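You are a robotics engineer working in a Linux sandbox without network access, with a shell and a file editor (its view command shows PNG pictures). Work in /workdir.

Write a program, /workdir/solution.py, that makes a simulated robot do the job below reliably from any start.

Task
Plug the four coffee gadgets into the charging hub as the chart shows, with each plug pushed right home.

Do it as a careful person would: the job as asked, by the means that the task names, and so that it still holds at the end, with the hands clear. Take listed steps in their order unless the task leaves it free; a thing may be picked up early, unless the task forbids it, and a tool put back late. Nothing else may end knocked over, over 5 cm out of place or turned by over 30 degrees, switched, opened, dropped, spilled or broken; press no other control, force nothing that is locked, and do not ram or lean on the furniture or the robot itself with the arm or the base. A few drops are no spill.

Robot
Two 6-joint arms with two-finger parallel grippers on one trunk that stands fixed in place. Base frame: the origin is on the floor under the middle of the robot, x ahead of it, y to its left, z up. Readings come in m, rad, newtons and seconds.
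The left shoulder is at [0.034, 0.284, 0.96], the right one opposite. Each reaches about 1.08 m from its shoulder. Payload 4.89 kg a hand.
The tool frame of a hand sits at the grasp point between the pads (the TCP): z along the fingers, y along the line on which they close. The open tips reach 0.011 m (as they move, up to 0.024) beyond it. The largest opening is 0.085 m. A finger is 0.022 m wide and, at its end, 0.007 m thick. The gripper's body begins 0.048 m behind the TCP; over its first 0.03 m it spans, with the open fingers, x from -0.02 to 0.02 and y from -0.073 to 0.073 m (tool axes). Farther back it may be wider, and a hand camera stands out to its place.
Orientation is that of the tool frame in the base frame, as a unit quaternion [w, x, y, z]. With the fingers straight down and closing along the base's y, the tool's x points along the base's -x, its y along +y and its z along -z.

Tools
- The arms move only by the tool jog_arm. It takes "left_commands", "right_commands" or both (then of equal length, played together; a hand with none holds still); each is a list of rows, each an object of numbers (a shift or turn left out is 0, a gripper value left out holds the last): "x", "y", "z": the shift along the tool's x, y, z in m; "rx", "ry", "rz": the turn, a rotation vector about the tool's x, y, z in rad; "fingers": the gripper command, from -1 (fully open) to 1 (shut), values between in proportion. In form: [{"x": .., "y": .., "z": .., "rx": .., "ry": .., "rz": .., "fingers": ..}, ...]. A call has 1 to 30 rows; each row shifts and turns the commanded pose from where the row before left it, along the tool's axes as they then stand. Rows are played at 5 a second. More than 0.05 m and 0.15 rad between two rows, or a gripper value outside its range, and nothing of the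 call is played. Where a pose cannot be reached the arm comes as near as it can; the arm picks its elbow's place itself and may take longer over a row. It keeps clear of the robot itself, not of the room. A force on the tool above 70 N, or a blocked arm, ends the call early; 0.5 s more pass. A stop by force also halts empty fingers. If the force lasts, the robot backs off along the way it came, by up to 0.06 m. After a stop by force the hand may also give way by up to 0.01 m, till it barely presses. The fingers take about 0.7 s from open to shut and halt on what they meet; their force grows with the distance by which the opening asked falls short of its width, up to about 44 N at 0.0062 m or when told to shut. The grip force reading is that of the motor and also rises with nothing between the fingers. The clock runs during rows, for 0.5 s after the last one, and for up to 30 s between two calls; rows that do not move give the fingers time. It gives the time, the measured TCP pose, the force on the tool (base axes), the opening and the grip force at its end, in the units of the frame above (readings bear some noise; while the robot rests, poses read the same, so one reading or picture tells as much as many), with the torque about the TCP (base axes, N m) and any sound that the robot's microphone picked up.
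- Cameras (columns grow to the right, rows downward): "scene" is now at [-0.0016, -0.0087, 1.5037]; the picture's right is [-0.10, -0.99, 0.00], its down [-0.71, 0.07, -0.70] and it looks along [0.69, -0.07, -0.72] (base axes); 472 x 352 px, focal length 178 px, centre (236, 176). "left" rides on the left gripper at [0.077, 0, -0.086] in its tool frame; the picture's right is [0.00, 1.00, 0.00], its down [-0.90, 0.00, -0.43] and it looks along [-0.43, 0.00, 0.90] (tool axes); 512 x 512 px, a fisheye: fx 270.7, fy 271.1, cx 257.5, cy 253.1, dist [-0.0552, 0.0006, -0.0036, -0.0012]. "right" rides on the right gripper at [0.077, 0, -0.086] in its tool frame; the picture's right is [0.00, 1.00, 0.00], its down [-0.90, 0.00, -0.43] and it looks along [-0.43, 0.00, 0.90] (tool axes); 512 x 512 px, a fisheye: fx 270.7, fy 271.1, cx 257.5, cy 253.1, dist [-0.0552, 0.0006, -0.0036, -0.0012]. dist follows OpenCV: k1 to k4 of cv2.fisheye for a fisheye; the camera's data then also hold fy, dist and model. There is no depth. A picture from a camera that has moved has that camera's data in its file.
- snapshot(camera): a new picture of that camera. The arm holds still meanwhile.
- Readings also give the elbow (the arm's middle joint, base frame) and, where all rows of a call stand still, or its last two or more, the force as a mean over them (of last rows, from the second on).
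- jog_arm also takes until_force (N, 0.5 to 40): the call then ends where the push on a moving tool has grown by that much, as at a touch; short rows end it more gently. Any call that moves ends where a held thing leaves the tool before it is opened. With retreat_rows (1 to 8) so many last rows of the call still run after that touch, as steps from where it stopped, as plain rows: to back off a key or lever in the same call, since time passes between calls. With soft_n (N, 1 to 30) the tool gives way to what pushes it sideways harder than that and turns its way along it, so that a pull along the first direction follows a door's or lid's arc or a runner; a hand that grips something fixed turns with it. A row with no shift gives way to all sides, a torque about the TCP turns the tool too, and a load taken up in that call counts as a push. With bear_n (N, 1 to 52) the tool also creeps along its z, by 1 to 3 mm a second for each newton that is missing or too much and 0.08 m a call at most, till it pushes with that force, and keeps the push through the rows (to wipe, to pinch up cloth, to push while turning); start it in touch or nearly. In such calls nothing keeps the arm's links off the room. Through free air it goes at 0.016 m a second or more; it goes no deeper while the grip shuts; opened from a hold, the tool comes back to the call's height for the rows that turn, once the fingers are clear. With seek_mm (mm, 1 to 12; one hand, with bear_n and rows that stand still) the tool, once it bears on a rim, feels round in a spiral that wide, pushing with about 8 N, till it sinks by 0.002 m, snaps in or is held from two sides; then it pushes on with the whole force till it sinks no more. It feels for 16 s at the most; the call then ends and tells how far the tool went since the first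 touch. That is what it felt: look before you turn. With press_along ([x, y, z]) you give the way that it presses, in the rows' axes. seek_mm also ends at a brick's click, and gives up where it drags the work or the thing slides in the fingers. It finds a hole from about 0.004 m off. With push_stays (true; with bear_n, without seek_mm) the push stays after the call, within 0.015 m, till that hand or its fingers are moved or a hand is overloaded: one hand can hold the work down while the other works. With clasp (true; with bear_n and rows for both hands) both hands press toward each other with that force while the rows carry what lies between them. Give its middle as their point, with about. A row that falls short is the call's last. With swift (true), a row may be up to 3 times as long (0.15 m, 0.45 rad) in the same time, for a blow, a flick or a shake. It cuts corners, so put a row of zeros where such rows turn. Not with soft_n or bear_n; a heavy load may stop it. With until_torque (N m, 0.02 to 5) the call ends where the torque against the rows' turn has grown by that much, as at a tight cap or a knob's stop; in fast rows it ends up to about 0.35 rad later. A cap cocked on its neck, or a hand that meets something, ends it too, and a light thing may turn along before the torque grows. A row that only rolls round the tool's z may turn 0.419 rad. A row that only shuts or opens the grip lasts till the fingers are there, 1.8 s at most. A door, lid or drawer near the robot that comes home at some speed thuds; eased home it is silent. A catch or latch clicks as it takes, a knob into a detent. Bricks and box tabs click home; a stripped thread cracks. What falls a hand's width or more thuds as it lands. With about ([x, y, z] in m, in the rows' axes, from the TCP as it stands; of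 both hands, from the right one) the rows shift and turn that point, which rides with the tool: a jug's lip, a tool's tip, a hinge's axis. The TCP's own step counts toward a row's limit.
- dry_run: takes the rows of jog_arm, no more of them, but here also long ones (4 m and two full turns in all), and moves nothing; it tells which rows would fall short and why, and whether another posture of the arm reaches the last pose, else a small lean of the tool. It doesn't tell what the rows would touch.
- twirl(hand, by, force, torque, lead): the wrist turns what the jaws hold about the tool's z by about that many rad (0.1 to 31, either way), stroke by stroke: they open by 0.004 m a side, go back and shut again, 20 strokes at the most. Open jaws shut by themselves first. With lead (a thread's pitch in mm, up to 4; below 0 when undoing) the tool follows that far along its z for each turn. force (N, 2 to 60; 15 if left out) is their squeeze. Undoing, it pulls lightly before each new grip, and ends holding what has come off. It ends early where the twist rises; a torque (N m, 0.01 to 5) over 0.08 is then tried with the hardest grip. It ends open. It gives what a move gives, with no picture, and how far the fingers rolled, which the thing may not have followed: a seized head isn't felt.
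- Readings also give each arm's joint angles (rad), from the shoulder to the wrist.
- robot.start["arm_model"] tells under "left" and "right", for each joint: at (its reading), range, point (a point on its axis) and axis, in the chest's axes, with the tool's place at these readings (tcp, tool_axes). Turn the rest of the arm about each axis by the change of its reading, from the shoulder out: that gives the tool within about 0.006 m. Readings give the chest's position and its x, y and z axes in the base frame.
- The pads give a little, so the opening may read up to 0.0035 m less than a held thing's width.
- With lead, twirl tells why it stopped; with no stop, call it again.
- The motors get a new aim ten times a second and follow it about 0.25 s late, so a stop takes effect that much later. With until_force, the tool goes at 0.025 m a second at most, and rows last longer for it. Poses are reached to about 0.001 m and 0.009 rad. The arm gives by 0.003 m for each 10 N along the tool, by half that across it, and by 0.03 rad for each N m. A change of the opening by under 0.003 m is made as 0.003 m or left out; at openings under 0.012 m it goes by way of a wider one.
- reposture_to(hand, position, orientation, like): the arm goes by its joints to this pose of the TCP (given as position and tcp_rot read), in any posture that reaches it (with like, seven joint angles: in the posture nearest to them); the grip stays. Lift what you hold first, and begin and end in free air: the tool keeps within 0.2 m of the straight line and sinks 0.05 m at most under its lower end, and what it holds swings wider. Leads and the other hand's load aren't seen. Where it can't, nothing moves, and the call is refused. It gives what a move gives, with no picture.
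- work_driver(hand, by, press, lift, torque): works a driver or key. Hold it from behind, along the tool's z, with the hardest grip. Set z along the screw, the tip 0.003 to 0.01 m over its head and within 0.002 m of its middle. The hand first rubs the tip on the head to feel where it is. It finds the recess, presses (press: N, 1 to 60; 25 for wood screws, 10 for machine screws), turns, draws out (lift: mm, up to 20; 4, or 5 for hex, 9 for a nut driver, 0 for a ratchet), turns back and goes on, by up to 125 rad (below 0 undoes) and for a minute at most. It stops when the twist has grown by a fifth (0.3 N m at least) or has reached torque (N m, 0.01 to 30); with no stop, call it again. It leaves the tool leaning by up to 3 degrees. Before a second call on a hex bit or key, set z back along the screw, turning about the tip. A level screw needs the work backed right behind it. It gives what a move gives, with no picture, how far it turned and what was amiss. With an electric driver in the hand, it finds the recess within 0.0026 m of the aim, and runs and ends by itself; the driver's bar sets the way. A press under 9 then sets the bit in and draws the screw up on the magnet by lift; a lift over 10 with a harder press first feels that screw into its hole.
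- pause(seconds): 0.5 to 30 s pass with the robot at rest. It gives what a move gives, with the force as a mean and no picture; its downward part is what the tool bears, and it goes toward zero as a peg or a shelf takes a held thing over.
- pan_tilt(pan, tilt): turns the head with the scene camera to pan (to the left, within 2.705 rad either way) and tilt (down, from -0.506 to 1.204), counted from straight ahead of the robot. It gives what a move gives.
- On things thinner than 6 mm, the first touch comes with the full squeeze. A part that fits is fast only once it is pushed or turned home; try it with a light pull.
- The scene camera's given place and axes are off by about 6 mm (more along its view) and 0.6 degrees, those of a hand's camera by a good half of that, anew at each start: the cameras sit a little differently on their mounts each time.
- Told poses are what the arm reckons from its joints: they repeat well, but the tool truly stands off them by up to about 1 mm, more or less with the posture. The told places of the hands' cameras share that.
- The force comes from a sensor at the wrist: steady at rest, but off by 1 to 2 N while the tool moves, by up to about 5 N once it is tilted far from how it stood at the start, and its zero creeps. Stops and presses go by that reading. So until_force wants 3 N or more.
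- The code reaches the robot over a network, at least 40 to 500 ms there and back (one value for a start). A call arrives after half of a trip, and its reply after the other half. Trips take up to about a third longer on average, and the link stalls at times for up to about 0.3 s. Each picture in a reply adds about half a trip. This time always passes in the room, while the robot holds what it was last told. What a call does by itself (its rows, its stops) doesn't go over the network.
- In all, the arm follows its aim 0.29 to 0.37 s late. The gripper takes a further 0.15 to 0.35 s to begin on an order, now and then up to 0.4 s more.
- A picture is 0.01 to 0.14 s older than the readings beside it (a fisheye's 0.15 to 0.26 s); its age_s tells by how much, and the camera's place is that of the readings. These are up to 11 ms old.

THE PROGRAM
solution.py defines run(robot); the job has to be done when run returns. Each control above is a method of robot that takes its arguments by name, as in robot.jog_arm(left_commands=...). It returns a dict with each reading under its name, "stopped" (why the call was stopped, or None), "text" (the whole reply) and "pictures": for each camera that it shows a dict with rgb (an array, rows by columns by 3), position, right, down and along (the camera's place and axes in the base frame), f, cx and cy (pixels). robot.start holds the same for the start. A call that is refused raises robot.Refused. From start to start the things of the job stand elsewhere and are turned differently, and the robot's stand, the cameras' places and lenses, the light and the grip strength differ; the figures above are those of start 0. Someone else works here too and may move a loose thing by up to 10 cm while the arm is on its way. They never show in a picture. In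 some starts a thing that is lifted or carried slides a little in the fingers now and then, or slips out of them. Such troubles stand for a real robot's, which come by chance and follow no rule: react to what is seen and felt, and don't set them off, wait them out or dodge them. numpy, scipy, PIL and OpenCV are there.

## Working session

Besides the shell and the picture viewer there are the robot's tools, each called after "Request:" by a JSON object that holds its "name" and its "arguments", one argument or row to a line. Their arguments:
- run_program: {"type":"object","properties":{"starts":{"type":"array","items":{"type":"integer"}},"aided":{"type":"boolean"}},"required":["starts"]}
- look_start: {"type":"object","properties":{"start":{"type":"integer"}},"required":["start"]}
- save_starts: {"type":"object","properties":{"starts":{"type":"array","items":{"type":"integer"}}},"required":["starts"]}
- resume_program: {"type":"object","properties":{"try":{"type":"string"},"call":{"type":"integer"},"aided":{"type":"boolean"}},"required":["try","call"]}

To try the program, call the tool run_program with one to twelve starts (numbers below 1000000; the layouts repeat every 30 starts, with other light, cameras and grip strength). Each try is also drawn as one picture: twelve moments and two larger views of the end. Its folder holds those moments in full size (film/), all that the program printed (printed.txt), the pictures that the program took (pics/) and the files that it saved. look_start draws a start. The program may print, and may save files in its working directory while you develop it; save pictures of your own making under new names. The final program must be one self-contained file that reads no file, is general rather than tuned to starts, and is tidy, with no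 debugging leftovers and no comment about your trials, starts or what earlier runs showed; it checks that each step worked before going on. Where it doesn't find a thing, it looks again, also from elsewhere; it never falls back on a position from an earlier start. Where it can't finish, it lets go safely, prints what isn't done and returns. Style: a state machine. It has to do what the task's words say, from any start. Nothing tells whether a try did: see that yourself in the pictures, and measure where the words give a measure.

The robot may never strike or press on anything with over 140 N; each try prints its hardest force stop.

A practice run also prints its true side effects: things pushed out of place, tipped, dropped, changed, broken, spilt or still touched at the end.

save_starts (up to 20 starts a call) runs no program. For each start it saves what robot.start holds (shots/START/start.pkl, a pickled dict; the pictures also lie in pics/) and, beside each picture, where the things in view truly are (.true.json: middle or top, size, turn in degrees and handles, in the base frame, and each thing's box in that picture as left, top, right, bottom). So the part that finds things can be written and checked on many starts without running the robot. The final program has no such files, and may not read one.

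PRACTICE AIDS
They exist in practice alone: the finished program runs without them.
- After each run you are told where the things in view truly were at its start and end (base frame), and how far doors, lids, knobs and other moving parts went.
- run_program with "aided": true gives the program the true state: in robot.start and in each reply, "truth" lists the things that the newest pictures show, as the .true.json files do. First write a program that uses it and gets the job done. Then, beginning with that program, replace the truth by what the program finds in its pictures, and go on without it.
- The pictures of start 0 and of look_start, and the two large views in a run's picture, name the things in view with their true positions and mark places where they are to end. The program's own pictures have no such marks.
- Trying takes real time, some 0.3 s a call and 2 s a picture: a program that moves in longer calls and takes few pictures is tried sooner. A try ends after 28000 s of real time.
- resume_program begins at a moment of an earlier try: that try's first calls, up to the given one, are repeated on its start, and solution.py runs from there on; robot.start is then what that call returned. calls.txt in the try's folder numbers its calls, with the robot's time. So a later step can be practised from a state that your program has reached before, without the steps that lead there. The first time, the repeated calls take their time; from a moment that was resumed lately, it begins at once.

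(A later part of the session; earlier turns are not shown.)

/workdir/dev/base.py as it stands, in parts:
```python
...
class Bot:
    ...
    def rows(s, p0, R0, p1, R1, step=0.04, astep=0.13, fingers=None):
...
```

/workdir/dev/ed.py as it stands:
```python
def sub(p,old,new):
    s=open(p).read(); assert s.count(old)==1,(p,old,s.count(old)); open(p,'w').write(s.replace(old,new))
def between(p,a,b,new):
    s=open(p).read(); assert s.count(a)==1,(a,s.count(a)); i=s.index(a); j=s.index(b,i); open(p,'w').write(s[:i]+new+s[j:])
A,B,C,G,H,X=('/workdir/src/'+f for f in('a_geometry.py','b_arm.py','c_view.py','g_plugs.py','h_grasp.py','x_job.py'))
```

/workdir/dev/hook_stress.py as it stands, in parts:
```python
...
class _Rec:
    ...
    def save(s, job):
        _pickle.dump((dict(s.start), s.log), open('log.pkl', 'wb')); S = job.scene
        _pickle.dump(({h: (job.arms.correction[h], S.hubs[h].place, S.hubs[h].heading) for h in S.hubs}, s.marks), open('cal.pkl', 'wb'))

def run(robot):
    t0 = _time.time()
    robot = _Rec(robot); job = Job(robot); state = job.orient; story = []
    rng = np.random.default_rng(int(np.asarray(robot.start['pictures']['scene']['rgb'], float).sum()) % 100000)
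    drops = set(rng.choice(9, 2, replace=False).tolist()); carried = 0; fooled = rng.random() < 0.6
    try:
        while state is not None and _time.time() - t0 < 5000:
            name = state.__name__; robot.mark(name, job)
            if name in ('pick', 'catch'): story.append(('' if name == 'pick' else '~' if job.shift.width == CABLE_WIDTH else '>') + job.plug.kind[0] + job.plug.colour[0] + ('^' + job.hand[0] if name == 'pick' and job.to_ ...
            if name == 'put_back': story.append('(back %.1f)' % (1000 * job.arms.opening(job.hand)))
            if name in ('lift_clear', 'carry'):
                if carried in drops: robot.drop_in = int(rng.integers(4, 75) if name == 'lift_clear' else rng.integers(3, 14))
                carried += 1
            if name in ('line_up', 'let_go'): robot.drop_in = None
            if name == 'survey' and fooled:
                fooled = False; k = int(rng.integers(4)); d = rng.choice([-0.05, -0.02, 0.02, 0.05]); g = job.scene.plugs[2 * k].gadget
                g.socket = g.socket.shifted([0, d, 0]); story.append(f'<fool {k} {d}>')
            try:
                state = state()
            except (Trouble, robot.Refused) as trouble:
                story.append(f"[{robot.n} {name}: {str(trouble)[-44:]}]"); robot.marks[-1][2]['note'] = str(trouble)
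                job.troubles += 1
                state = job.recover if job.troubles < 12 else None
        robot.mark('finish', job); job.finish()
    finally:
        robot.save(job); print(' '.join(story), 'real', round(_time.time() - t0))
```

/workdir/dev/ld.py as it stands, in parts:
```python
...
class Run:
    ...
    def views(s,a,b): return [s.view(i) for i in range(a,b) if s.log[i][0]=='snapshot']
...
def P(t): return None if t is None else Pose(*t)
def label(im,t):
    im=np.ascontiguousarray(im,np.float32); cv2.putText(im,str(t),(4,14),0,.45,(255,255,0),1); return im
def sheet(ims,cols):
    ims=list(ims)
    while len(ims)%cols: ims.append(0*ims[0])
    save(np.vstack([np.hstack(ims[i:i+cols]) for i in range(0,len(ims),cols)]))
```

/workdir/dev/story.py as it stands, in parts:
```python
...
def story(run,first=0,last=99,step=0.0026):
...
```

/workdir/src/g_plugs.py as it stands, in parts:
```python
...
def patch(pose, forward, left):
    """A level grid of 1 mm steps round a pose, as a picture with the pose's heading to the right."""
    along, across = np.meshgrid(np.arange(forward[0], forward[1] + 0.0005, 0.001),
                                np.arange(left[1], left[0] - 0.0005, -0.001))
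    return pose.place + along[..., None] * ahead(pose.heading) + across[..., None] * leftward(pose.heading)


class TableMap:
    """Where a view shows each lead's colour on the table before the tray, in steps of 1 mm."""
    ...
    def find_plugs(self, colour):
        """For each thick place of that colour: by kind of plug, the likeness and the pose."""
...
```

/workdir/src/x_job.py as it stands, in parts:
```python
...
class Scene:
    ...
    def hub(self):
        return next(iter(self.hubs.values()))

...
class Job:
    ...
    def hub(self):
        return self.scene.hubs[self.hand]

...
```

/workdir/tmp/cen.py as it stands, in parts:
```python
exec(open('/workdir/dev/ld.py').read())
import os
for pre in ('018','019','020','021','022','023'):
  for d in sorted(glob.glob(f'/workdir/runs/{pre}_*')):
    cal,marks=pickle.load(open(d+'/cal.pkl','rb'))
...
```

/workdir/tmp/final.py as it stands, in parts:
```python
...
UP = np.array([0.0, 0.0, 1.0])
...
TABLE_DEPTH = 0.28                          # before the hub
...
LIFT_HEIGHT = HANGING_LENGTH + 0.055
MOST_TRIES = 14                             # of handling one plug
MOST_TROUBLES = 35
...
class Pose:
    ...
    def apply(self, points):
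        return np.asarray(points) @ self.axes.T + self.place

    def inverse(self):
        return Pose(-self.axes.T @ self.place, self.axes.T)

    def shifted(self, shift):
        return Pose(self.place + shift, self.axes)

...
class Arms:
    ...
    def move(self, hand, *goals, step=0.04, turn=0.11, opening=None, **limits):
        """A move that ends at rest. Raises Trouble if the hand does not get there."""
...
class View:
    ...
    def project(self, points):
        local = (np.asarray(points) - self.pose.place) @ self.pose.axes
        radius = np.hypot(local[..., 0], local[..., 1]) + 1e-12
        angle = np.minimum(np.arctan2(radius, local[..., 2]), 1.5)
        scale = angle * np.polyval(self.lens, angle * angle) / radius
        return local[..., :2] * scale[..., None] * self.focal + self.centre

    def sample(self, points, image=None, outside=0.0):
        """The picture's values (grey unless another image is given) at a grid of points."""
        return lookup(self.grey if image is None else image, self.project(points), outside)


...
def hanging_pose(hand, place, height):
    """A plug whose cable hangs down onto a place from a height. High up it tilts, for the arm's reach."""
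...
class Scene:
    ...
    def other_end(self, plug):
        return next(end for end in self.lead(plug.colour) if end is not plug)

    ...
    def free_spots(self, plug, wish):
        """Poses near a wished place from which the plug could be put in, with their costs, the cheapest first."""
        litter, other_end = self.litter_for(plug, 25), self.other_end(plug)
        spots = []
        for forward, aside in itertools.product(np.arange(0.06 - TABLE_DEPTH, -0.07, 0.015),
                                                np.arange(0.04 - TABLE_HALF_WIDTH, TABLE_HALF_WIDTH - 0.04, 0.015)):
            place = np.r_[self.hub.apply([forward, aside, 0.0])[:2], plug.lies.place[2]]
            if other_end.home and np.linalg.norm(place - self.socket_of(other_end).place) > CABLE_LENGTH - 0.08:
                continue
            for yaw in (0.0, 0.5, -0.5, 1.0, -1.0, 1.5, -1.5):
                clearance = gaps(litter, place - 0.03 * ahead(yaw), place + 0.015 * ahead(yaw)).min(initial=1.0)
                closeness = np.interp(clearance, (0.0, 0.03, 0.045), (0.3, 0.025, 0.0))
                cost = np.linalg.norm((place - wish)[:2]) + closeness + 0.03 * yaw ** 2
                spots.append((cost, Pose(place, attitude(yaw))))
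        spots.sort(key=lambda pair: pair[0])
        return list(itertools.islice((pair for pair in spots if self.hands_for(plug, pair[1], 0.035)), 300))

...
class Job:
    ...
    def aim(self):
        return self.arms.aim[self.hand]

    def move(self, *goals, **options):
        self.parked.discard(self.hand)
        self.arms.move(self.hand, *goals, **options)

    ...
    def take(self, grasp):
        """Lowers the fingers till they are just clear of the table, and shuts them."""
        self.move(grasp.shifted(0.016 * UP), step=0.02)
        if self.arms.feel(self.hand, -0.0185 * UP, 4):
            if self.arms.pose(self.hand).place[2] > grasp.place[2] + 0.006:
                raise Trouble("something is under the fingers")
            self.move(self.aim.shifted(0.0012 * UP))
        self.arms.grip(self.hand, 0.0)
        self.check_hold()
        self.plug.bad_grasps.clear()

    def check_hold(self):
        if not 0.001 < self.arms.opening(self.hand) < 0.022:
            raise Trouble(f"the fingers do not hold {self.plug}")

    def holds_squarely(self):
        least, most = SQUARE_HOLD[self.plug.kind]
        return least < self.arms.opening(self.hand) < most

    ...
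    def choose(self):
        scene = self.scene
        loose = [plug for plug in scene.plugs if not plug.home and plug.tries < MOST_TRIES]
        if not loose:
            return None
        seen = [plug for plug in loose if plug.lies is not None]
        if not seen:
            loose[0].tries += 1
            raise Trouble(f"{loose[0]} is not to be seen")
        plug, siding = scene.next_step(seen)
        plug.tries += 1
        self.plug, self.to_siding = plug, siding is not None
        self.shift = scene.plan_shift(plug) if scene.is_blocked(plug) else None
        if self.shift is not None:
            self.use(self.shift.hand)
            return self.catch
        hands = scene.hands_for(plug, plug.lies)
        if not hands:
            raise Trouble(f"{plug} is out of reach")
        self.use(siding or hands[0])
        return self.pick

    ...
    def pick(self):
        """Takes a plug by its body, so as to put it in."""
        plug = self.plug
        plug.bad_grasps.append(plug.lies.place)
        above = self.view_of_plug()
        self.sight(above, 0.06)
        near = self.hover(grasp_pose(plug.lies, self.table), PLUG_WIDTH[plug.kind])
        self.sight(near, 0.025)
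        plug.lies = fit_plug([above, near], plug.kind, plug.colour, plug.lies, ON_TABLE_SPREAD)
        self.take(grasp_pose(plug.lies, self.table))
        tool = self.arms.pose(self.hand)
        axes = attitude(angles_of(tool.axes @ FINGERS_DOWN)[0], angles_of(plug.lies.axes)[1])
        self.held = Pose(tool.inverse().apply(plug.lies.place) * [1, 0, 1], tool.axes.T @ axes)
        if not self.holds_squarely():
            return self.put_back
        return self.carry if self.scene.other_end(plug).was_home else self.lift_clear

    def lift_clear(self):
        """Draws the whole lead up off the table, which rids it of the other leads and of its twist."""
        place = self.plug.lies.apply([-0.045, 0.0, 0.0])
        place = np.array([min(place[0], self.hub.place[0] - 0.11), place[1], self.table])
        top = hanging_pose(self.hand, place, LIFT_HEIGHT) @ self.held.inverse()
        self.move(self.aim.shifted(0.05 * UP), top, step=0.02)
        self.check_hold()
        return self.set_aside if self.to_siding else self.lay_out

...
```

```bash
cd /workdir && sed -i 's/troubles < 12/troubles < 20/' dev/hook_stress.py && cat src/[a-x]_*.py dev/hook_stress.py > solution.py && python -c "exec(open('solution.py').read())"
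```

```text
(no output)
```

Request:
{"name": "run_program", "arguments": {
  "starts": [152,161,163,164,165,166,167,168,169,170,171,172]
}}

```text
start 152: the program ran to its end; ended at 837 s after 403 calls; force stops 0; side effects: none; picture: runs/024_start152/film.png
truly, at the start (base frame, m): white lead middle [0.65, 0.033, 0.742]; flat white plug middle [0.759, 0.084, 0.745], turned -83.0 degrees; round white plug middle [0.771, 0.002, 0.746], turned -83.0 degrees; blue lead middle [0.689, 0.366, 0.742]; flat blue plug middle [0.808, 0.337, 0.745], turned -123.0 degrees; round blue plug middle [0.764, 0.27, 0.746], turned -123.0 degrees; red lead middle [0.694, -0.249, 0.742]; flat red plug middle [0.815, -0.267, 0.745], turned -118.0 degrees; round red plug middle [0.778, -0.338, 0.746], turned -118.0 degrees; green lead middle [0.695, 0.083, 0.743]; flat green plug middle [0.808, 0.129, 0.745], turned -87.0 degrees; round green plug middle [0.813, 0.049, 0.746], turned -87.0 degrees; bean grinder middle [0.917, -0.293, 0.861], turned -89.0 degrees; mug warmer middle [0.889, -0.141, 0.786], turned -91.0 degrees
truly, at the end (base frame, m): white lead middle [0.749, 0.283, 0.767]; flat white plug middle [0.851, 0.116, 0.785], turned -90.0 degrees; round white plug middle [0.852, 0.396, 0.783], turned 90.0 degrees; blue lead middle [0.738, 0.178, 0.775]; flat blue plug middle [0.851, 0.072, 0.785], turned -90.0 degrees; round blue plug middle [0.852, 0.239, 0.783], turned 91.0 degrees; red lead middle [0.737, -0.053, 0.757]; flat red plug middle [0.851, 0.028, 0.785], turned -90.0 degrees; round red plug middle [0.852, -0.141, 0.783], turned -90.0 degrees; green lead middle [0.743, -0.152, 0.757]; flat green plug middle [0.851,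 -0.016, 0.785], turned -90.0 degrees; round green plug middle [0.852, -0.293, 0.783], turned -90.0 degrees; bean grinder middle [0.923, -0.293, 0.861], turned -90.0 degrees; milk frother middle [0.923, 0.396, 0.885], turned -90.0 degrees
All eight plugs are home.
fg^r [106 lift_clear: ght hand's move was TEST z0.55 left the tool] fw^l fr rr fg rg [243 carry: ght hand's move was TEST z0.10 left the tool] rg fb rb fw rw real 1627

start 161: the program ran to its end; ended at 1102 s after 499 calls; force stops 0; side effects: none; picture: runs/024_start161/film.png
truly, at the start (base frame, m): white lead middle [0.633, -0.115, 0.742]; flat white plug middle [0.733, -0.044, 0.745], turned -73.0 degrees; round white plug middle [0.756, -0.12, 0.746], turned -73.0 degrees; blue lead middle [0.58, 0.256, 0.734]; flat blue plug middle [0.688, 0.31, 0.746], turned -83.0 degrees; round blue plug middle [0.698, 0.232, 0.746], turned -83.0 degrees; red lead middle [0.631, -0.347, 0.742]; flat red plug middle [0.727, -0.272, 0.745], turned -71.0 degrees; round red plug middle [0.753, -0.347, 0.746], turned -71.0 degrees; green lead middle [0.691, 0.094, 0.742]; flat green plug middle [0.808, 0.129, 0.745], turned -93.0 degrees; round green plug middle [0.805, 0.049, 0.746], turned -93.0 degrees; milk frother middle [0.911, 0.344, 0.885], turned -88.0 degrees; coffee scale middle [0.896, 0.195, 0.787], turned -84.0 degrees
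truly, at the end (base frame, m): white lead middle [0.749, 0.232, 0.769]; flat white plug middle [0.851, 0.066, 0.785], turned -90.0 degrees; round white plug middle [0.852, 0.344, 0.783], turned 90.0 degrees; blue lead middle [0.738, 0.13, 0.774]; flat blue plug middle [0.851, 0.022, 0.785], turned -90.0 degrees; round blue plug middle [0.852, 0.191, 0.783], turned 90.0 degrees; red lead middle [0.737, -0.101, 0.757]; flat red plug middle [0.851, -0.022, 0.785], turned -90.0 degrees; round red plug middle [0.852, -0.185, 0.783], turned -90.0 degrees; green lead middle [0.744, -0.205, 0.757]; flat green plug middle [0.851, -0.066, 0.785], turned -90.0 degrees; round green plug middle [0.852, -0.349, 0.783], turned -90.0 degrees; bean grinder middle [0.923, -0.349, 0.861], turned -90.0 degrees; milk frother middle [0.923, 0.344, 0.885], turned -90.0 degrees
All eight plugs are home.
<fool 3 -0.02> fw^l fr rr [165 carry: ght hand's move was TEST z0.10 left the tool] rr fg [216 lay_out: ght hand's move was TEST z0.59 left the tool] fb rb fw rw ~fg ~fg rg [399 line_up: for the round green plug is not where it was] (back 12.0) fg rg real 2052

start 163: the program ran to its end; ended at 876 s after 424 calls; force stops 0; side effects: none; picture: runs/024_start163/film.png
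truly, at the start (base frame, m): white lead middle [0.694, -0.212, 0.743]; flat white plug middle [0.805, -0.132, 0.745], turned -74.0 degrees; round white plug middle [0.806, -0.227, 0.747], turned -73.0 degrees; blue lead middle [0.617, 0.208, 0.742]; flat blue plug middle [0.709, 0.288, 0.745], turned -68.0 degrees; round blue plug middle [0.74, 0.214, 0.746], turned -68.0 degrees; red lead middle [0.7, -0.308, 0.742]; flat red plug middle [0.815, -0.346, 0.745], turned -132.0 degrees; round red plug middle [0.767, -0.411, 0.746], turned -127.0 degrees; green lead middle [0.65, 0.014, 0.742]; flat green plug middle [0.757, 0.073, 0.745], turned -80.0 degrees; round green plug middle [0.77, -0.006, 0.746], turned -80.0 degrees; coffee scale middle [0.906, 0.181, 0.788], turned -92.0 degrees; milk frother middle [0.911, 0.347, 0.885], turned -98.0 degrees
truly, at the end (base frame, m): white lead middle [0.749, 0.234, 0.768]; flat white plug middle [0.851, 0.066, 0.785], turned -90.0 degrees; round white plug middle [0.852, 0.348, 0.783], turned 90.0 degrees; blue lead middle [0.737, 0.124, 0.775]; flat blue plug middle [0.851, 0.022, 0.785], turned -90.0 degrees; round blue plug middle [0.852, 0.181, 0.783], turned 90.0 degrees; red lead middle [0.736, -0.108, 0.756]; flat red plug middle [0.851, -0.022, 0.785], turned -90.0 degrees; round red plug middle [0.852, -0.201, 0.782], turned -90.0 degrees; green lead middle [0.744, -0.203, 0.755]; flat green plug middle [0.851, -0.066, 0.785], turned -90.0 degrees; round green plug middle [0.852, -0.345, 0.783], turned -90.0 degrees; bean grinder middle [0.923, -0.345, 0.861], turned -90.0 degrees; milk frother middle [0.923, 0.348, 0.885], turned -90.0 degrees
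All eight plugs are home.
fg^r [101 lift_clear: ght hand's move was TEST z0.19 left the tool] fw^l fr^r fg rg fb rb [263 carry: eft hand's move was TEST z0.08 left the tool] rb fw rw fr rr real 1764

start 164: the program ran to its end; ended at 857 s after 410 calls; force stops 0; side effects: none; picture: runs/024_start164/film.png
truly, at the start (base frame, m): white lead middle [0.673, -0.176, 0.742]; flat white plug middle [0.779, -0.123, 0.745], turned -84.0 degrees; round white plug middle [0.795, -0.201, 0.746], turned -82.0 degrees; blue lead middle [0.692, 0.208, 0.742]; flat blue plug middle [0.774, 0.298, 0.745], turned -61.0 degrees; round blue plug middle [0.812, 0.228, 0.746], turned -61.0 degrees; red lead middle [0.646, -0.272, 0.744]; flat red plug middle [0.768, -0.273, 0.746], turned -110.0 degrees; round red plug middle [0.741, -0.353, 0.746], turned -112.0 degrees; green lead middle [0.649, 0.062, 0.744]; flat green plug middle [0.768, 0.044, 0.745], turned -119.0 degrees; round green plug middle [0.733, -0.028, 0.746], turned -117.0 degrees; milk frother middle [0.919, 0.28, 0.885], turned -94.0 degrees; coffee scale middle [0.896, 0.143, 0.787], turned -94.0 degrees
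truly, at the end (base frame, m): white lead middle [0.746, 0.176, 0.769]; flat white plug middle [0.851, 0.016, 0.785], turned -90.0 degrees; round white plug middle [0.852, 0.281, 0.783], turned 90.0 degrees; blue lead middle [0.738, 0.082, 0.775]; flat blue plug middle [0.851, -0.028, 0.785], turned -90.0 degrees; round blue plug middle [0.852, 0.144, 0.784], turned 90.0 degrees; red lead middle [0.737, -0.159, 0.756]; flat red plug middle [0.851, -0.072, 0.784], turned -89.0 degrees; round red plug middle [0.852, -0.253, 0.783], turned -90.0 degrees; green lead middle [0.742, -0.248, 0.757]; flat green plug middle [0.851, -0.116, 0.785], turned -90.0 degrees; round green plug middle [0.852, -0.384, 0.783], turned -90.0 degrees; bean grinder middle [0.923, -0.384, 0.861], turned -90.0 degrees
All eight plugs are home.
fg^r fb rb [167 carry: eft hand's move was TEST z0.10 left the tool] rb fw rw fr rr [306 carry: ght hand's move was TEST z0.10 left the tool] rr fg rg real 1639

start 165: the program ran to its end; ended at 904 s after 448 calls; force stops 0; side effects: none; picture: runs/024_start165/film.png
truly, at the start (base frame, m): white lead middle [0.692, -0.051, 0.742]; flat white plug middle [0.764, 0.047, 0.745], turned -55.0 degrees; round white plug middle [0.809, -0.018, 0.746], turned -55.0 degrees; blue lead middle [0.61, 0.316, 0.741]; flat blue plug middle [0.721, 0.366, 0.745], turned -84.0 degrees; round blue plug middle [0.729, 0.288, 0.746], turned -85.0 degrees; red lead middle [0.677, -0.356, 0.742]; flat red plug middle [0.777, -0.286, 0.745], turned -74.0 degrees; round red plug middle [0.799, -0.362, 0.746], turned -74.0 degrees; green lead middle [0.705, 0.195, 0.742]; flat green plug middle [0.809, 0.253, 0.745], turned -83.0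 degrees; round green plug middle [0.825, 0.174, 0.746], turned -80.0 degrees; coffee scale middle [0.898, 0.238, 0.787], turned -85.0 degrees; milk frother middle [0.919, 0.375, 0.885], turned -94.0 degrees
truly, at the end (base frame, m): white lead middle [0.746, 0.273, 0.77]; flat white plug middle [0.851, 0.116, 0.785], turned -90.0 degrees; round white plug middle [0.852, 0.375, 0.783], turned 90.0 degrees; blue lead middle [0.737, 0.174, 0.775]; flat blue plug middle [0.851, 0.072, 0.785], turned -90.0 degrees; round blue plug middle [0.852, 0.235, 0.783], turned 91.0 degrees; red lead middle [0.737, -0.047, 0.757]; flat red plug middle [0.851, 0.028, 0.785], turned -90.0 degrees; round red plug middle [0.852, -0.128, 0.783], turned -90.0 degrees; green lead middle [0.744, -0.156, 0.757]; flat green plug middle [0.851, -0.016, 0.785], turned -90.0 degrees; round green plug middle [0.852, -0.303, 0.783], turned -90.0 degrees; bean grinder middle [0.923, -0.303, 0.861], turned -90.0 degrees; milk frother middle [0.923, 0.375, 0.885], turned -90.0 degrees
All eight plugs are home.
<fool 1 -0.02> fw^l [107 set_aside: eft hand's move was TEST z0.59 left the tool] fr rr fg rg [217 carry: ght hand's move was TEST z0.10 left the tool] rg fb rb [298 line_up:  for the round blue plug is not where it was] (back 11.7) rb >fw fw rw real 1776

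start 166: the program ran to its end; ended at 929 s after 448 calls; force stops 0; side effects: none; picture: runs/024_start166/film.png
truly, at the start (base frame, m): white lead middle [0.658, -0.208, 0.742]; flat white plug middle [0.78, -0.192, 0.745], turned -102.0 degrees; round white plug middle [0.764, -0.271, 0.746], turned -102.0 degrees; blue lead middle [0.607, 0.103, 0.741]; flat blue plug middle [0.681, 0.2, 0.745], turned -56.0 degrees; round blue plug middle [0.726, 0.134, 0.746], turned -56.0 degrees; red lead middle [0.686, -0.375, 0.742]; flat red plug middle [0.804, -0.402, 0.745], turned -122.0 degrees; round red plug middle [0.762, -0.47, 0.746], turned -122.0 degrees; green lead middle [0.689, 0.045, 0.744]; flat green plug middle [0.816, 0.096, 0.745], turned -85.0 degrees; round green plug middle [0.823, 0.017, 0.746], turned -85.0 degrees; milk frother middle [0.92, 0.233, 0.885], turned -85.0 degrees; coffee scale middle [0.918, 0.093, 0.788], turned -94.0 degrees; bean grinder middle [0.902, -0.44, 0.861], turned -77.0 degrees
truly, at the end (base frame, m): white lead middle [0.747, 0.127, 0.769]; flat white plug middle [0.851, -0.034, 0.785], turned -90.0 degrees; round white plug middle [0.852, 0.233, 0.784], turned 90.0 degrees; blue lead middle [0.738, 0.03, 0.775]; flat blue plug middle [0.851, -0.078, 0.785], turned -90.0 degrees; round blue plug middle [0.852, 0.092, 0.783], turned 91.0 degrees; red lead middle [0.736, -0.205, 0.758]; flat red plug middle [0.851, -0.122, 0.785], turned -90.0 degrees; round red plug middle [0.852, -0.294, 0.783], turned -90.0 degrees; green lead middle [0.733, -0.304, 0.759]; flat green plug middle [0.851, -0.166, 0.785], turned -90.0 degrees; round green plug middle [0.852, -0.444, 0.783],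 turned -89.0 degrees; bean grinder middle [0.923, -0.444, 0.861], turned -90.0 degrees
All eight plugs are home.
<fool 2 0.02> fw^l [101 lift_clear: eft hand's move was TEST z0.41 left the tool] fg^r fb rb [181 carry: eft hand's move was TEST z0.09 left the tool] rb fw rw fr rr [318 line_up: t for the round red plug is not where it was] (back 12.2) rr fg rg real 1772

start 167: the program ran to its end; ended at 1170 s after 587 calls; force stops 0; side effects: dock red lead usb on the floor; dock red lead dc on the floor; picture: runs/024_start167/film.png
truly, at the start (base frame, m): white lead middle [0.652, -0.024, 0.744]; flat white plug middle [0.776, -0.029, 0.746], turned -108.0 degrees; round white plug middle [0.746, -0.102, 0.746], turned -112.0 degrees; blue lead middle [0.602, 0.355, 0.74]; flat blue plug middle [0.723, 0.368, 0.745], turned -103.0 degrees; round blue plug middle [0.705, 0.29, 0.746], turned -103.0 degrees; red lead middle [0.635, -0.254, 0.742]; flat red plug middle [0.741, -0.195, 0.745], turned -80.0 degrees; round red plug middle [0.755, -0.273, 0.746], turned -80.0 degrees; green lead middle [0.691, 0.095, 0.742]; flat green plug middle [0.783, 0.175, 0.745], turned -68.0 degrees; round green plug middle [0.813, 0.101, 0.746], turned -68.0 degrees; milk frother middle [0.915, 0.395, 0.885], turned -89.0 degrees; coffee scale middle [0.918, 0.262, 0.788], turned -87.0 degrees; bean grinder middle [0.913, -0.282, 0.861], turned -93.0 degrees
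truly, at the end (base frame, m): white lead middle [0.744, 0.269, 0.771]; flat white plug middle [0.851, 0.116, 0.785], turned -90.0 degrees; round white plug middle [0.852, 0.395, 0.783], turned 90.0 degrees; blue lead middle [0.749, 0.208, 0.772]; flat blue plug middle [0.851, 0.072, 0.785], turned -90.0 degrees; round blue plug middle [0.852, 0.262, 0.783], turned 90.0 degrees; red lead middle [0.617, -0.092, 0.002]; flat red plug middle [0.564, -0.068, 0.006], turned 67.0 degrees; round red plug middle [0.505, -0.164, 0.007], turned 146.0 degrees; green lead middle [0.743, -0.146, 0.756]; flat green plug middle [0.851, -0.016, 0.785], turned -90.0 degrees; round green plug middle [0.852, -0.281, 0.783], turned -90.0 degrees; milk frother middle [0.923, 0.395, 0.885], turned -90.0 degrees; bean grinder middle [0.923, -0.281, 0.861], turned -90.0 degrees
Not plugged in: the flat red plug, the round red plug.
<fool 0 0.05> fw^l fr [131 lay_out: ght hand's move was TEST z0.43 left the tool] fg rg fb rb [242 carry: eft hand's move was TEST z0.10 left the tool] rb fw rw [322 line_up: for the round white plug is not where it was] (back 11.7) rw fr (back 12.0) [402 choose: the flat red plug is not to be seen] [413 choose: the flat red plug is not to be seen] [424 choose: the flat red plug is not to be seen] [435 choose: the flat red plug is not to be seen] [446 choose: the flat red plug is not to be seen] [457 choose: the flat red plug is not to be seen] [468 choose: the flat red plug is not to be seen] [479 choose: the flat red plug is not to be seen] [490 choose: the flat red plug is not to be seen] [501 choose: the flat red plug is not to be seen] [512 choose: the flat red plug is not to be seen] [523 choose: the flat red plug is not to be seen] [534 choose: the round red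 plug is not to be seen] [545 choose: the round red plug is not to be seen] [556 choose: the round red plug is not to be seen] [567 choose: the round red plug is not to be seen] [578 choose: the round red plug is not to be seen] real 2074

start 168: the program ran to its end; ended at 1054 s after 520 calls; force stops 0; side effects: none; picture: runs/024_start168/film.png
truly, at the start (base frame, m): white lead middle [0.674, -0.097, 0.743]; flat white plug middle [0.774, -0.026, 0.745], turned -73.0 degrees; round white plug middle [0.798, -0.104, 0.746], turned -75.0 degrees; blue lead middle [0.665, 0.272, 0.742]; flat blue plug middle [0.786, 0.288, 0.745], turned -101.0 degrees; round blue plug middle [0.77, 0.21, 0.746], turned -101.0 degrees; red lead middle [0.577, -0.233, 0.736]; flat red plug middle [0.697, -0.254, 0.745], turned -119.0 degrees; round red plug middle [0.659, -0.324, 0.746], turned -118.0 degrees; green lead middle [0.632, 0.078, 0.742]; flat green plug middle [0.741, 0.13, 0.745], turned -82.0 degrees; round green plug middle [0.749, 0.049, 0.746], turned -81.0 degrees; bean grinder middle [0.9, -0.344, 0.861], turned -79.0 degrees
truly, at the end (base frame, m): white lead middle [0.738, 0.212, 0.767]; flat white plug middle [0.851, 0.066, 0.785], turned -90.0 degrees; round white plug middle [0.852, 0.341, 0.783], turned 90.0 degrees; blue lead middle [0.752, 0.158, 0.773]; flat blue plug middle [0.851, 0.022, 0.785], turned -90.0 degrees; round blue plug middle [0.852, 0.2, 0.783], turned 90.0 degrees; red lead middle [0.737, -0.11, 0.757]; flat red plug middle [0.851, -0.022, 0.785], turned -90.0 degrees; round red plug middle [0.852, -0.203, 0.783], turned -90.0 degrees; green lead middle [0.743, -0.202, 0.757]; flat green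 plug middle [0.851, -0.066, 0.785], turned -90.0 degrees; round green plug middle [0.852, -0.344, 0.783], turned -90.0 degrees; bean grinder middle [0.923, -0.344, 0.861], turned -90.0 degrees; milk frother middle [0.923, 0.342, 0.885], turned -90.0 degrees
All eight plugs are home.
<fool 2 0.02> fw^l [107 set_aside: eft hand's move was TEST z0.59 left the tool] fr rr [161 line_up: t for the round red plug is not where it was] (back 12.0) rr fg rg fb rb >fw ~fw fw [391 lift_clear: eft hand's move was TEST z0.44 left the tool] rw [421 line_up: for the round white plug is not where it was] (back 10.7) fw rw real 2018

start 169: the program ran to its end; ended at 1052 s after 480 calls; force stops 0; side effects: none; picture: runs/024_start169/film.png
truly, at the start (base frame, m): white lead middle [0.63, 0.009, 0.742]; flat white plug middle [0.748, -0.022, 0.746], turned -123.0 degrees; round white plug middle [0.705, -0.088, 0.746], turned -121.0 degrees; blue lead middle [0.598, 0.309, 0.739]; flat blue plug middle [0.703, 0.37, 0.745], turned -79.0 degrees; round blue plug middle [0.718, 0.292, 0.746], turned -79.0 degrees; red lead middle [0.626, -0.263, 0.742]; flat red plug middle [0.748, -0.268, 0.745], turned -112.0 degrees; round red plug middle [0.719, -0.343, 0.746], turned -112.0 degrees; green lead middle [0.658, 0.029, 0.743]; flat green plug middle [0.744, 0.109, 0.745], turned -70.0 degrees; round green plug middle [0.784, 0.036, 0.746], turned -66.0 degrees; bean grinder middle [0.885, -0.349, 0.86], turned -89.0 degrees; milk frother middle [0.886, 0.351, 0.884], turned -88.0 degrees; mug warmer middle [0.922, -0.2, 0.787], turned -90.0 degrees
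truly, at the end (base frame, m): white lead middle [0.751, 0.237, 0.766]; flat white plug middle [0.851, 0.066, 0.785], turned -90.0 degrees; round white plug middle [0.852, 0.351, 0.783], turned 90.0 degrees; blue lead middle [0.738, 0.132, 0.774]; flat blue plug middle [0.851, 0.022, 0.785], turned -90.0 degrees; round blue plug middle [0.852, 0.195, 0.783], turned 90.0 degrees; red lead middle [0.738, -0.108, 0.757]; flat red plug middle [0.851, -0.022, 0.785], turned -90.0 degrees; round red plug middle [0.852, -0.2, 0.783], turned -91.0 degrees; green lead middle [0.743, -0.206, 0.766]; flat green plug middle [0.851, -0.066, 0.785], turned 90.0 degrees; round green plug middle [0.852, -0.349, 0.783], turned -90.0 degrees; bean grinder middle [0.923, -0.349, 0.861], turned -90.0 degrees; milk frother middle [0.923, 0.351, 0.885], turned -90.0 degrees
All eight plugs are home.
fg^r [115 lift_clear: ght hand's move was TEST z0.59 left the tool] ~fg ~fw fw^l fb rb fw [266 lift_clear: eft hand's move was TEST z0.14 left the tool] fw rw fr rr >fg fg rg real 2168

start 170: the program ran to its end; ended at 1068 s after 490 calls; force stops 0; side effects: none; picture: runs/024_start170/film.png
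truly, at the start (base frame, m): white lead middle [0.702, -0.069, 0.743]; flat white plug middle [0.813, -0.02, 0.746], turned -84.0 degrees; round white plug middle [0.823, -0.101, 0.746], turned -87.0 degrees; blue lead middle [0.589, 0.284, 0.737]; flat blue plug middle [0.705, 0.319, 0.745], turned -92.0 degrees; round blue plug middle [0.702, 0.24, 0.746], turned -92.0 degrees; red lead middle [0.706, -0.138, 0.744]; flat red plug middle [0.821, -0.168, 0.746], turned -129.0 degrees; round red plug middle [0.777, -0.241, 0.746], turned -121.0 degrees; green lead middle [0.674, 0.069, 0.743]; flat green plug middle [0.782, 0.126, 0.745], turned -81.0 degrees; round green plug middle [0.795, 0.047, 0.746], turned -81.0 degrees; milk frother middle [0.911, 0.351, 0.885], turned -90.0 degrees
truly, at the end (base frame, m): white lead middle [0.749, 0.183, 0.765]; flat white plug middle [0.851, 0.066, 0.785], turned 90.0 degrees; round white plug middle [0.852, 0.351, 0.783], turned -90.0 degrees; blue lead middle [0.735, 0.129, 0.772]; flat blue plug middle [0.851, 0.022, 0.785], turned -90.0 degrees; round blue plug middle [0.852, 0.205, 0.783], turned 90.0 degrees; red lead middle [0.737, -0.107, 0.757]; flat red plug middle [0.851, -0.022, 0.785], turned -89.0 degrees; round red plug middle [0.852, -0.199, 0.783], turned -91.0 degrees; green lead middle [0.741, -0.197, 0.758]; flat green plug middle [0.851, -0.066, 0.785], turned -90.0 degrees; round green plug middle [0.852, -0.33, 0.783], turned -90.0 degrees; bean grinder middle [0.923, -0.33, 0.861], turned -90.0 degrees; milk frother middle [0.923, 0.351, 0.885], turned -90.0 degrees
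All eight plugs are home.
fw^l [104 set_aside: eft hand's move was TEST z0.59 left the tool] fb^l [129 set_aside: eft hand's move was TEST z0.59 left the tool] ~fg fg^r [187 choose: the flat white plug is out of reach] [198 choose: the flat white plug is out of reach] ~rw rw fw fr rr fg rg ~fb fb rb real 2003

start 171: the program ran to its end; ended at 1157 s after 542 calls; force stops 0; side effects: dock white lead usb on the floor; dock white lead dc on the floor; picture: runs/024_start171/film.png
truly, at the start (base frame, m): white lead middle [0.633, -0.027, 0.744]; flat white plug middle [0.753, -0.01, 0.746], turned -102.0 degrees; round white plug middle [0.738, -0.089, 0.746], turned -100.0 degrees; blue lead middle [0.554, 0.184, 0.728]; flat blue plug middle [0.665, 0.247, 0.746], turned -82.0 degrees; round blue plug middle [0.66, 0.165, 0.747], turned -74.0 degrees; red lead middle [0.58, -0.347, 0.736]; flat red plug middle [0.669, -0.264, 0.746], turned -66.0 degrees; round red plug middle [0.701, -0.337, 0.746], turned -66.0 degrees; green lead middle [0.643, 0.042, 0.743]; flat green plug middle [0.737, 0.119, 0.745], turned -72.0 degrees; round green plug middle [0.765, 0.043, 0.746], turned -69.0 degrees; mug warmer middle [0.901, -0.193, 0.787], turned -99.0 degrees; bean grinder middle [0.922, -0.35, 0.861], turned -90.0 degrees
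truly, at the end (base frame, m): white lead middle [0.824, 0.688, 0.003]; flat white plug middle [0.776, 0.761, 0.006], turned 17.0 degrees; blue lead middle [0.739, 0.142, 0.774]; flat blue plug middle [0.851, 0.022, 0.785], turned -90.0 degrees; round blue plug middle [0.852, 0.212, 0.783], turned 90.0 degrees; red lead middle [0.737, -0.109, 0.756]; flat red plug middle [0.851, -0.022, 0.785], turned -90.0 degrees; round red plug middle [0.852, -0.199, 0.783], turned -90.0 degrees; green lead middle [0.744, -0.206, 0.756]; flat green plug middle [0.851, -0.066, 0.785], turned -90.0 degrees; round green plug middle [0.852, -0.35, 0.783], turned -89.0 degrees; bean grinder middle [0.923, -0.35, 0.861], turned -90.0 degrees; milk frother middle [0.923, 0.351, 0.885], turned -90.0 degrees
Not plugged in: the flat white plug, the round white plug.
fw^l fr rr [168 carry: ght hand's move was TEST z0.10 left the tool] rr fg rg fb rb fw [335 lift_clear: eft hand's move was TEST z0.41 left the tool] [346 choose: the flat white plug is not to be seen] [357 choose: the flat white plug is not to be seen] [368 choose: the flat white plug is not to be seen] [379 choose: the flat white plug is not to be seen] [390 choose: the flat white plug is not to be seen] [401 choose: the flat white plug is not to be seen] [412 choose: the flat white plug is not to be seen] [423 choose: the flat white plug is not to be seen] [434 choose: the flat white plug is not to be seen] [445 choose: the flat white plug is not to be seen] [456 choose: the flat white plug is not to be seen] [467 choose: the flat white plug is not to be seen] [478 choose: the round white plug is not to be seen] [489 choose: the round white plug is not to be seen] [500 choose: the round white plug is not to be seen] [511 choose: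 the round white plug is not to be seen] [522 choose: the round white plug is not to be seen] [533 choose: the round white plug is not to be seen] real 1917

start 172: the program ran to its end; ended at 1193 s after 482 calls; force stops 0; side effects: none; picture: runs/024_start172/film.png
truly, at the start (base frame, m): white lead middle [0.624, -0.082, 0.742]; flat white plug middle [0.743, -0.06, 0.745], turned -99.0 degrees; round white plug middle [0.732, -0.139, 0.746], turned -99.0 degrees; blue lead middle [0.607, 0.352, 0.741]; flat blue plug middle [0.727, 0.372, 0.745], turned -99.0 degrees; round blue plug middle [0.715, 0.294, 0.746], turned -99.0 degrees; red lead middle [0.558, -0.262, 0.727]; flat red plug middle [0.675, -0.245, 0.746], turned -102.0 degrees; round red plug middle [0.661, -0.322, 0.746], turned -100.0 degrees; green lead middle [0.679, 0.099, 0.742]; flat green plug middle [0.783, 0.161, 0.745], turned -78.0 degrees; round green plug middle [0.8, 0.083, 0.746], turned -78.0 degrees; milk frother middle [0.918, 0.333, 0.885], turned -85.0 degrees; coffee scale middle [0.922, 0.2, 0.788], turned -90.0 degrees; bean grinder middle [0.901, -0.338, 0.861], turned -103.0 degrees
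truly, at the end (base frame, m): white lead middle [0.747, 0.227, 0.769]; flat white plug middle [0.851, 0.066, 0.785], turned -90.0 degrees; round white plug middle [0.852, 0.333, 0.783], turned 90.0 degrees; blue lead middle [0.733, 0.127, 0.77]; flat blue plug middle [0.851, 0.022, 0.785], turned -90.0 degrees; round blue plug middle [0.852, 0.2, 0.783], turned 91.0 degrees; red lead middle [0.736, -0.109, 0.756]; flat red plug middle [0.851, -0.022, 0.785], turned -90.0 degrees; round red plug middle [0.852, -0.198, 0.783], turned -90.0 degrees; green lead middle [0.742, -0.198, 0.757]; flat green plug middle [0.851, -0.066, 0.785], turned -90.0 degrees; round green plug middle [0.852, -0.335, 0.783], turned -90.0 degrees; bean grinder middle [0.923, -0.335, 0.861], turned -90.0 degrees; milk frother middle [0.923, 0.333, 0.885], turned -90.0 degrees
All eight plugs are home.
<fool 0 -0.05> fw^l fr [133 lay_out: ght hand's move was TEST z0.36 left the tool] ~fr fr rr fg rg fb [291 lift_clear: eft hand's move was TEST z0.45 left the tool] rb [320 line_up:  for the round blue plug is not where it was] (back 10.7) fb rb fw rw real 2190
```

```bash
cd /workdir && python - <<'E'
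import sys; sys.argv=['x']
src=open('/workdir/dev/story.py').read().split("if __name__")[0]; exec(src)
ims=story('024_start167',1,3)+story('024_start167',9,12)+story('024_start171',8,10)+story('024_start170',1,3)+story('024_start170',5,8)
top=np.vstack([np.hstack(ims[i:i+3]) for i in range(0,12,3)])
row=[]
for run in ('024_start168','024_start172'):
    R=Run(run)
    a,b,name,m,m2=[s for s in R.spans if s[2]=='line_up' and s[3]['note']][-1]
    for v in R.views(a,b):
        im=np.ascontiguousarray(v.rgb*1.3); u=v.project(P(m['socket']).place); cv2.circle(im,tuple(int(k) for k in u),9,(255,0,255),1)
        row.append(label(cv2.resize(im[170:400,140:370],(381,381))[:300],f'{run[9:]} @{v.i}'))
row=np.hstack(row); save(np.vstack([top[:,:1524],row]))
E
```

```text
(no output)
```

View /workdir/tmp/m.png

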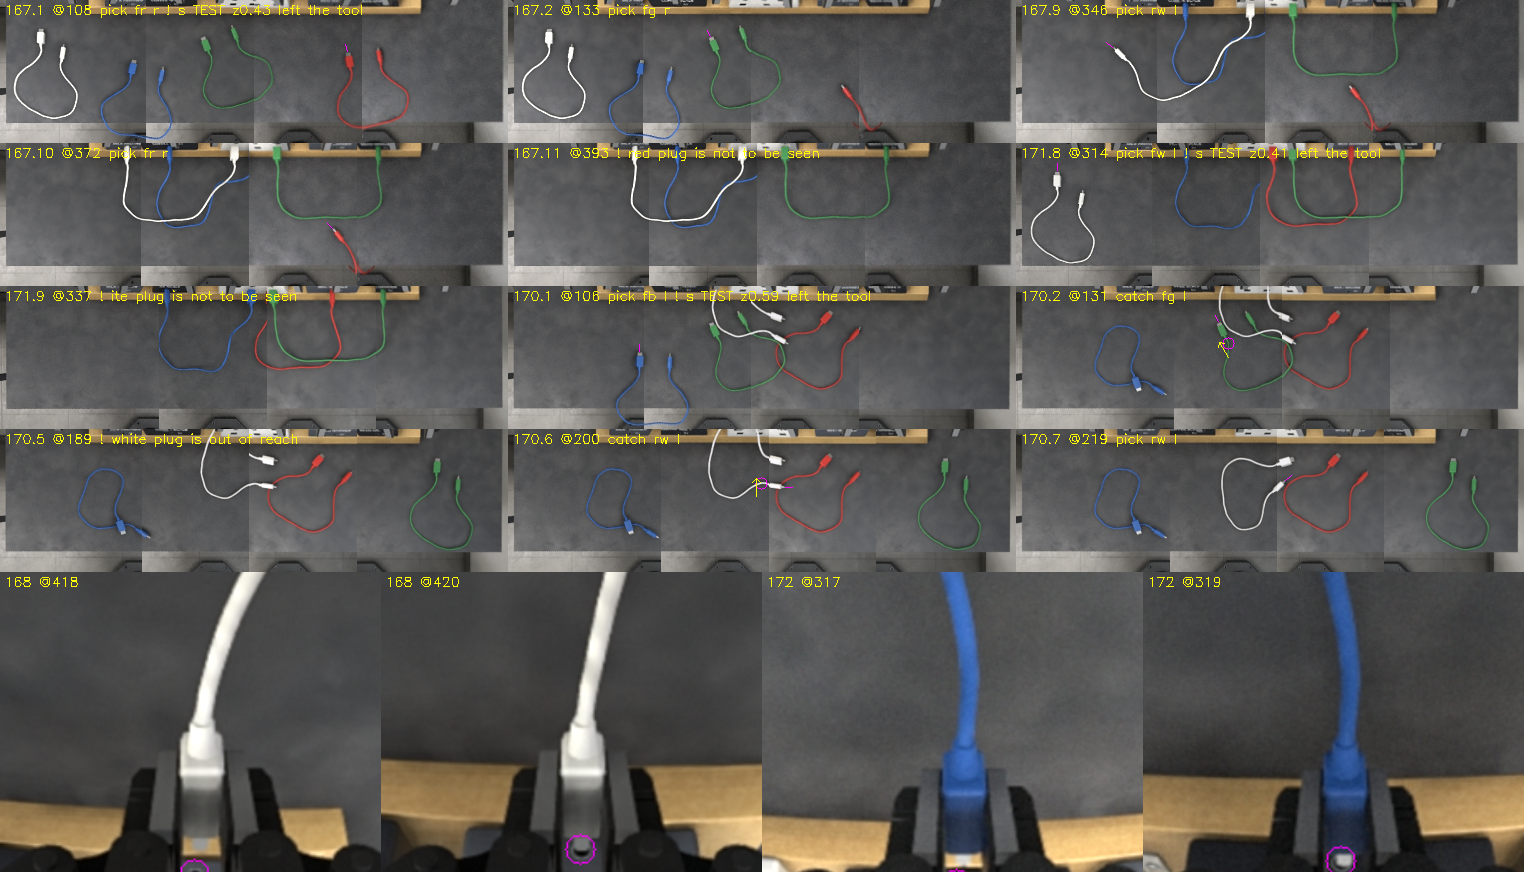

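```bash
cd /workdir && python - <<'E'
exec(open('/workdir/dev/ld.py').read())
import os
ims=[]; rows=[]
for pre in ('023','024'):
  for d in sorted(glob.glob(f'/workdir/runs/{pre}_*')):
    R=Run(os.path.basename(d))
    for k,(a,b,name,m,m2) in enumerate(R.spans):
        if name=='pick' and not m['note']:
            op=R.log[b-1][2][m['hand']+'_width']*1000; kind=m['plug'][0]; rows.append((kind,op))
            if (kind=='flat' and op<15.5) or (kind=='round' and not 11.4<op<12.5):
                V=R.views(a,b); L=P(m2['lies']); sc=[]; strip=[]
                for v in V:
                    T=TableMap(v,R.hub[v.hand],L.place,(0.06,0.06)); f=min(T.find_plugs(m['plug'][1]),key=lambda f:np.linalg.norm(f['round'][1].place-L.place)); sc.append({q:round(f[q][0],2) for q in f})
                    im=v.sample(patch(L,(-0.036,0.036),(-0.018,0.018)),v.rgb); strip.append(cv2.resize(im*min(2.5,85/np.median(im)),None,fx=3.4,fy=3.4,interpolation=cv2.INTER_CUBIC))
                print(d[14:],a,m['plug'],op,sc); ims.append(label(np.vstack(strip),f'{d[23:]} @{a} {kind} {op:.1f}'))
for kind in('flat','round'): print(kind,np.percentile([o for k,o in rows if k==kind],[0,2,10,50,90,100]))
sheet(ims,6)
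E
```

```text
023_start152 292 ('flat', 'green') 11.2 [{'flat': 0.81, 'round': 0.96}, {'flat': 0.79, 'round': 0.94}]
024_start167 381 ('flat', 'red') 12.0 [{'flat': 0.85, 'round': 0.95}, {'flat': 0.82, 'round': 0.94}]
024_start168 403 ('round', 'white') 11.1 [{'flat': 0.76, 'round': 0.93}, {'flat': 0.77, 'round': 0.94}]
024_start169 310 ('round', 'white') 10.7 [{'flat': 0.75, 'round': 0.92}, {'flat': 0.74, 'round': 0.91}]
024_start172 303 ('round', 'blue') 10.7 [{'flat': 0.82, 'round': 0.94}, {'flat': 0.78, 'round': 0.92}]
flat [11.2 16.6 16.7 17.  17.3 17.3]
round [10.7 11.3 11.5 12.  12.2 12.2]
```

View /workdir/tmp/m.png

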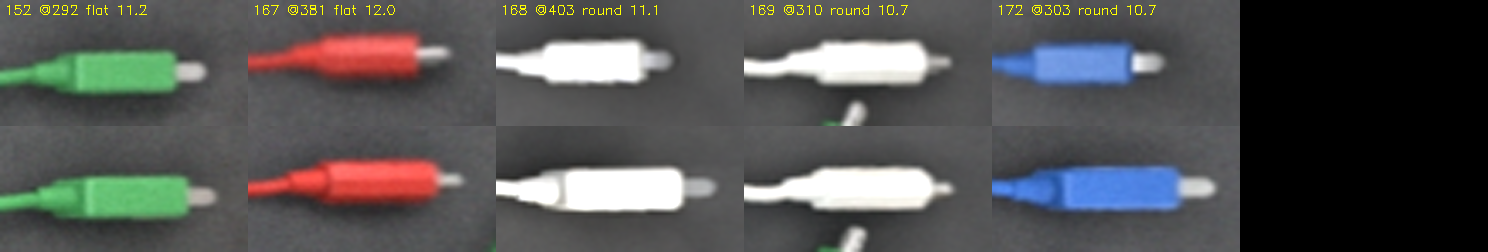

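```bash
cd /workdir && python - <<'E'
exec(open('dev/ed.py').read())
sub(X,"""            for yaw in (0.0, 0.5, -0.5, 1.0, -1.0, 1.5, -1.5):
""","""            overhang = np.interp(forward + TABLE_DEPTH, (0.06, 0.16), (0.12, 0.0))
            for yaw in (0.0, 0.5, -0.5, 1.0, -1.0, 1.5, -1.5):
""")
sub(X,"cost = np.linalg.norm((place - wish)[:2]) + closeness + 0.03 * yaw ** 2","cost = np.linalg.norm((place - wish)[:2]) + overhang + closeness + 0.03 * yaw ** 2")
sub(X,"""            loose[0].tries += 1
            raise""","""            for plug in loose:
                plug.tries += 3
            raise""")
sub(X,"""        if not self.holds_squarely():
            return self.put_back
        return self.carry if self.scene.other_end(plug).was_home else self.lift_clear
""","""        other = self.scene.other_end(plug)
        if not self.holds_squarely() and other.lies is None and not other.was_home:
            self.plug, other.lies = other, plug.lies
        if not self.holds_squarely():
            return self.put_back
        return self.carry if self.scene.other_end(self.plug).was_home else self.lift_clear
""")
sub(X,'''        """Takes a plug by its body, so as to put it in."""
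''','''        """Takes a plug by its body, so as to put it in. If only one end is to be seen, its width tells which."""
''')
between(X,'''        """Draws the whole lead up off the table''',"        self.check_hold()\n        return self.set_aside",'''        """Draws the whole lead up, away from the table's ends; that rids it of the other leads and of its twist."""
        x, y, _ = self.plug.lies.apply([-0.045, 0.0, 0.0])
        inward = np.clip(y, self.hub.place[1] - LIFT_ZONE, self.hub.place[1] + LIFT_ZONE) - y
        place = np.array([min(x, self.hub.place[0] - 0.11), y + inward, self.table])
        low = self.aim.shifted(0.05 * UP)
        top = hanging_pose(self.hand, place, LIFT_HEIGHT) @ self.held.inverse()
        self.move(low, low.shifted([0.0, inward, 0.0]), top, step=0.02)
''')
sub(A,"MOST_TRIES = 14","LIFT_ZONE = 0.43                            # how far beside the hub a lead is lifted at most\nMOST_TRIES = 14")
E
cat src/[a-y]_*.py > tmp/final.py; python dev/lint.py tmp/final.py
python - <<'E'
h=open('/workdir/dev/hook_stress.py').read()
h=h.replace("if carried in drops: robot.drop_in = int(rng.integers(4, 75) if name == 'lift_clear' else rng.integers(3, 14))","if name == 'lift_clear' and job.plug.was_set_aside and job.plug not in dropped: dropped.append(job.plug); robot.drop_in = int(rng.integers(14, 42))\n                elif carried in drops and name == 'lift_clear': robot.drop_in = int(rng.integers(4, 100))")
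h=h.replace("carried = 0; fooled = rng.random() < 0.6","carried = 0; fooled = False; dropped = []")
open('/workdir/dev/hook_stress2.py','w').write(h)
E
cat src/[a-x]_*.py dev/hook_stress2.py > solution.py && python -c "exec(open('solution.py').read())"; grep -n "dropped" solution.py | cut -c1-150
```

```text
unused def run
1544 lines
1569:    drops = set(rng.choice(9, 2, replace=False).tolist()); carried = 0; fooled = False; dropped = []
1576:                if name == 'lift_clear' and job.plug.was_set_aside and job.plug not in dropped: dropped.append(job.plug); robot.drop_in = int(rng
```

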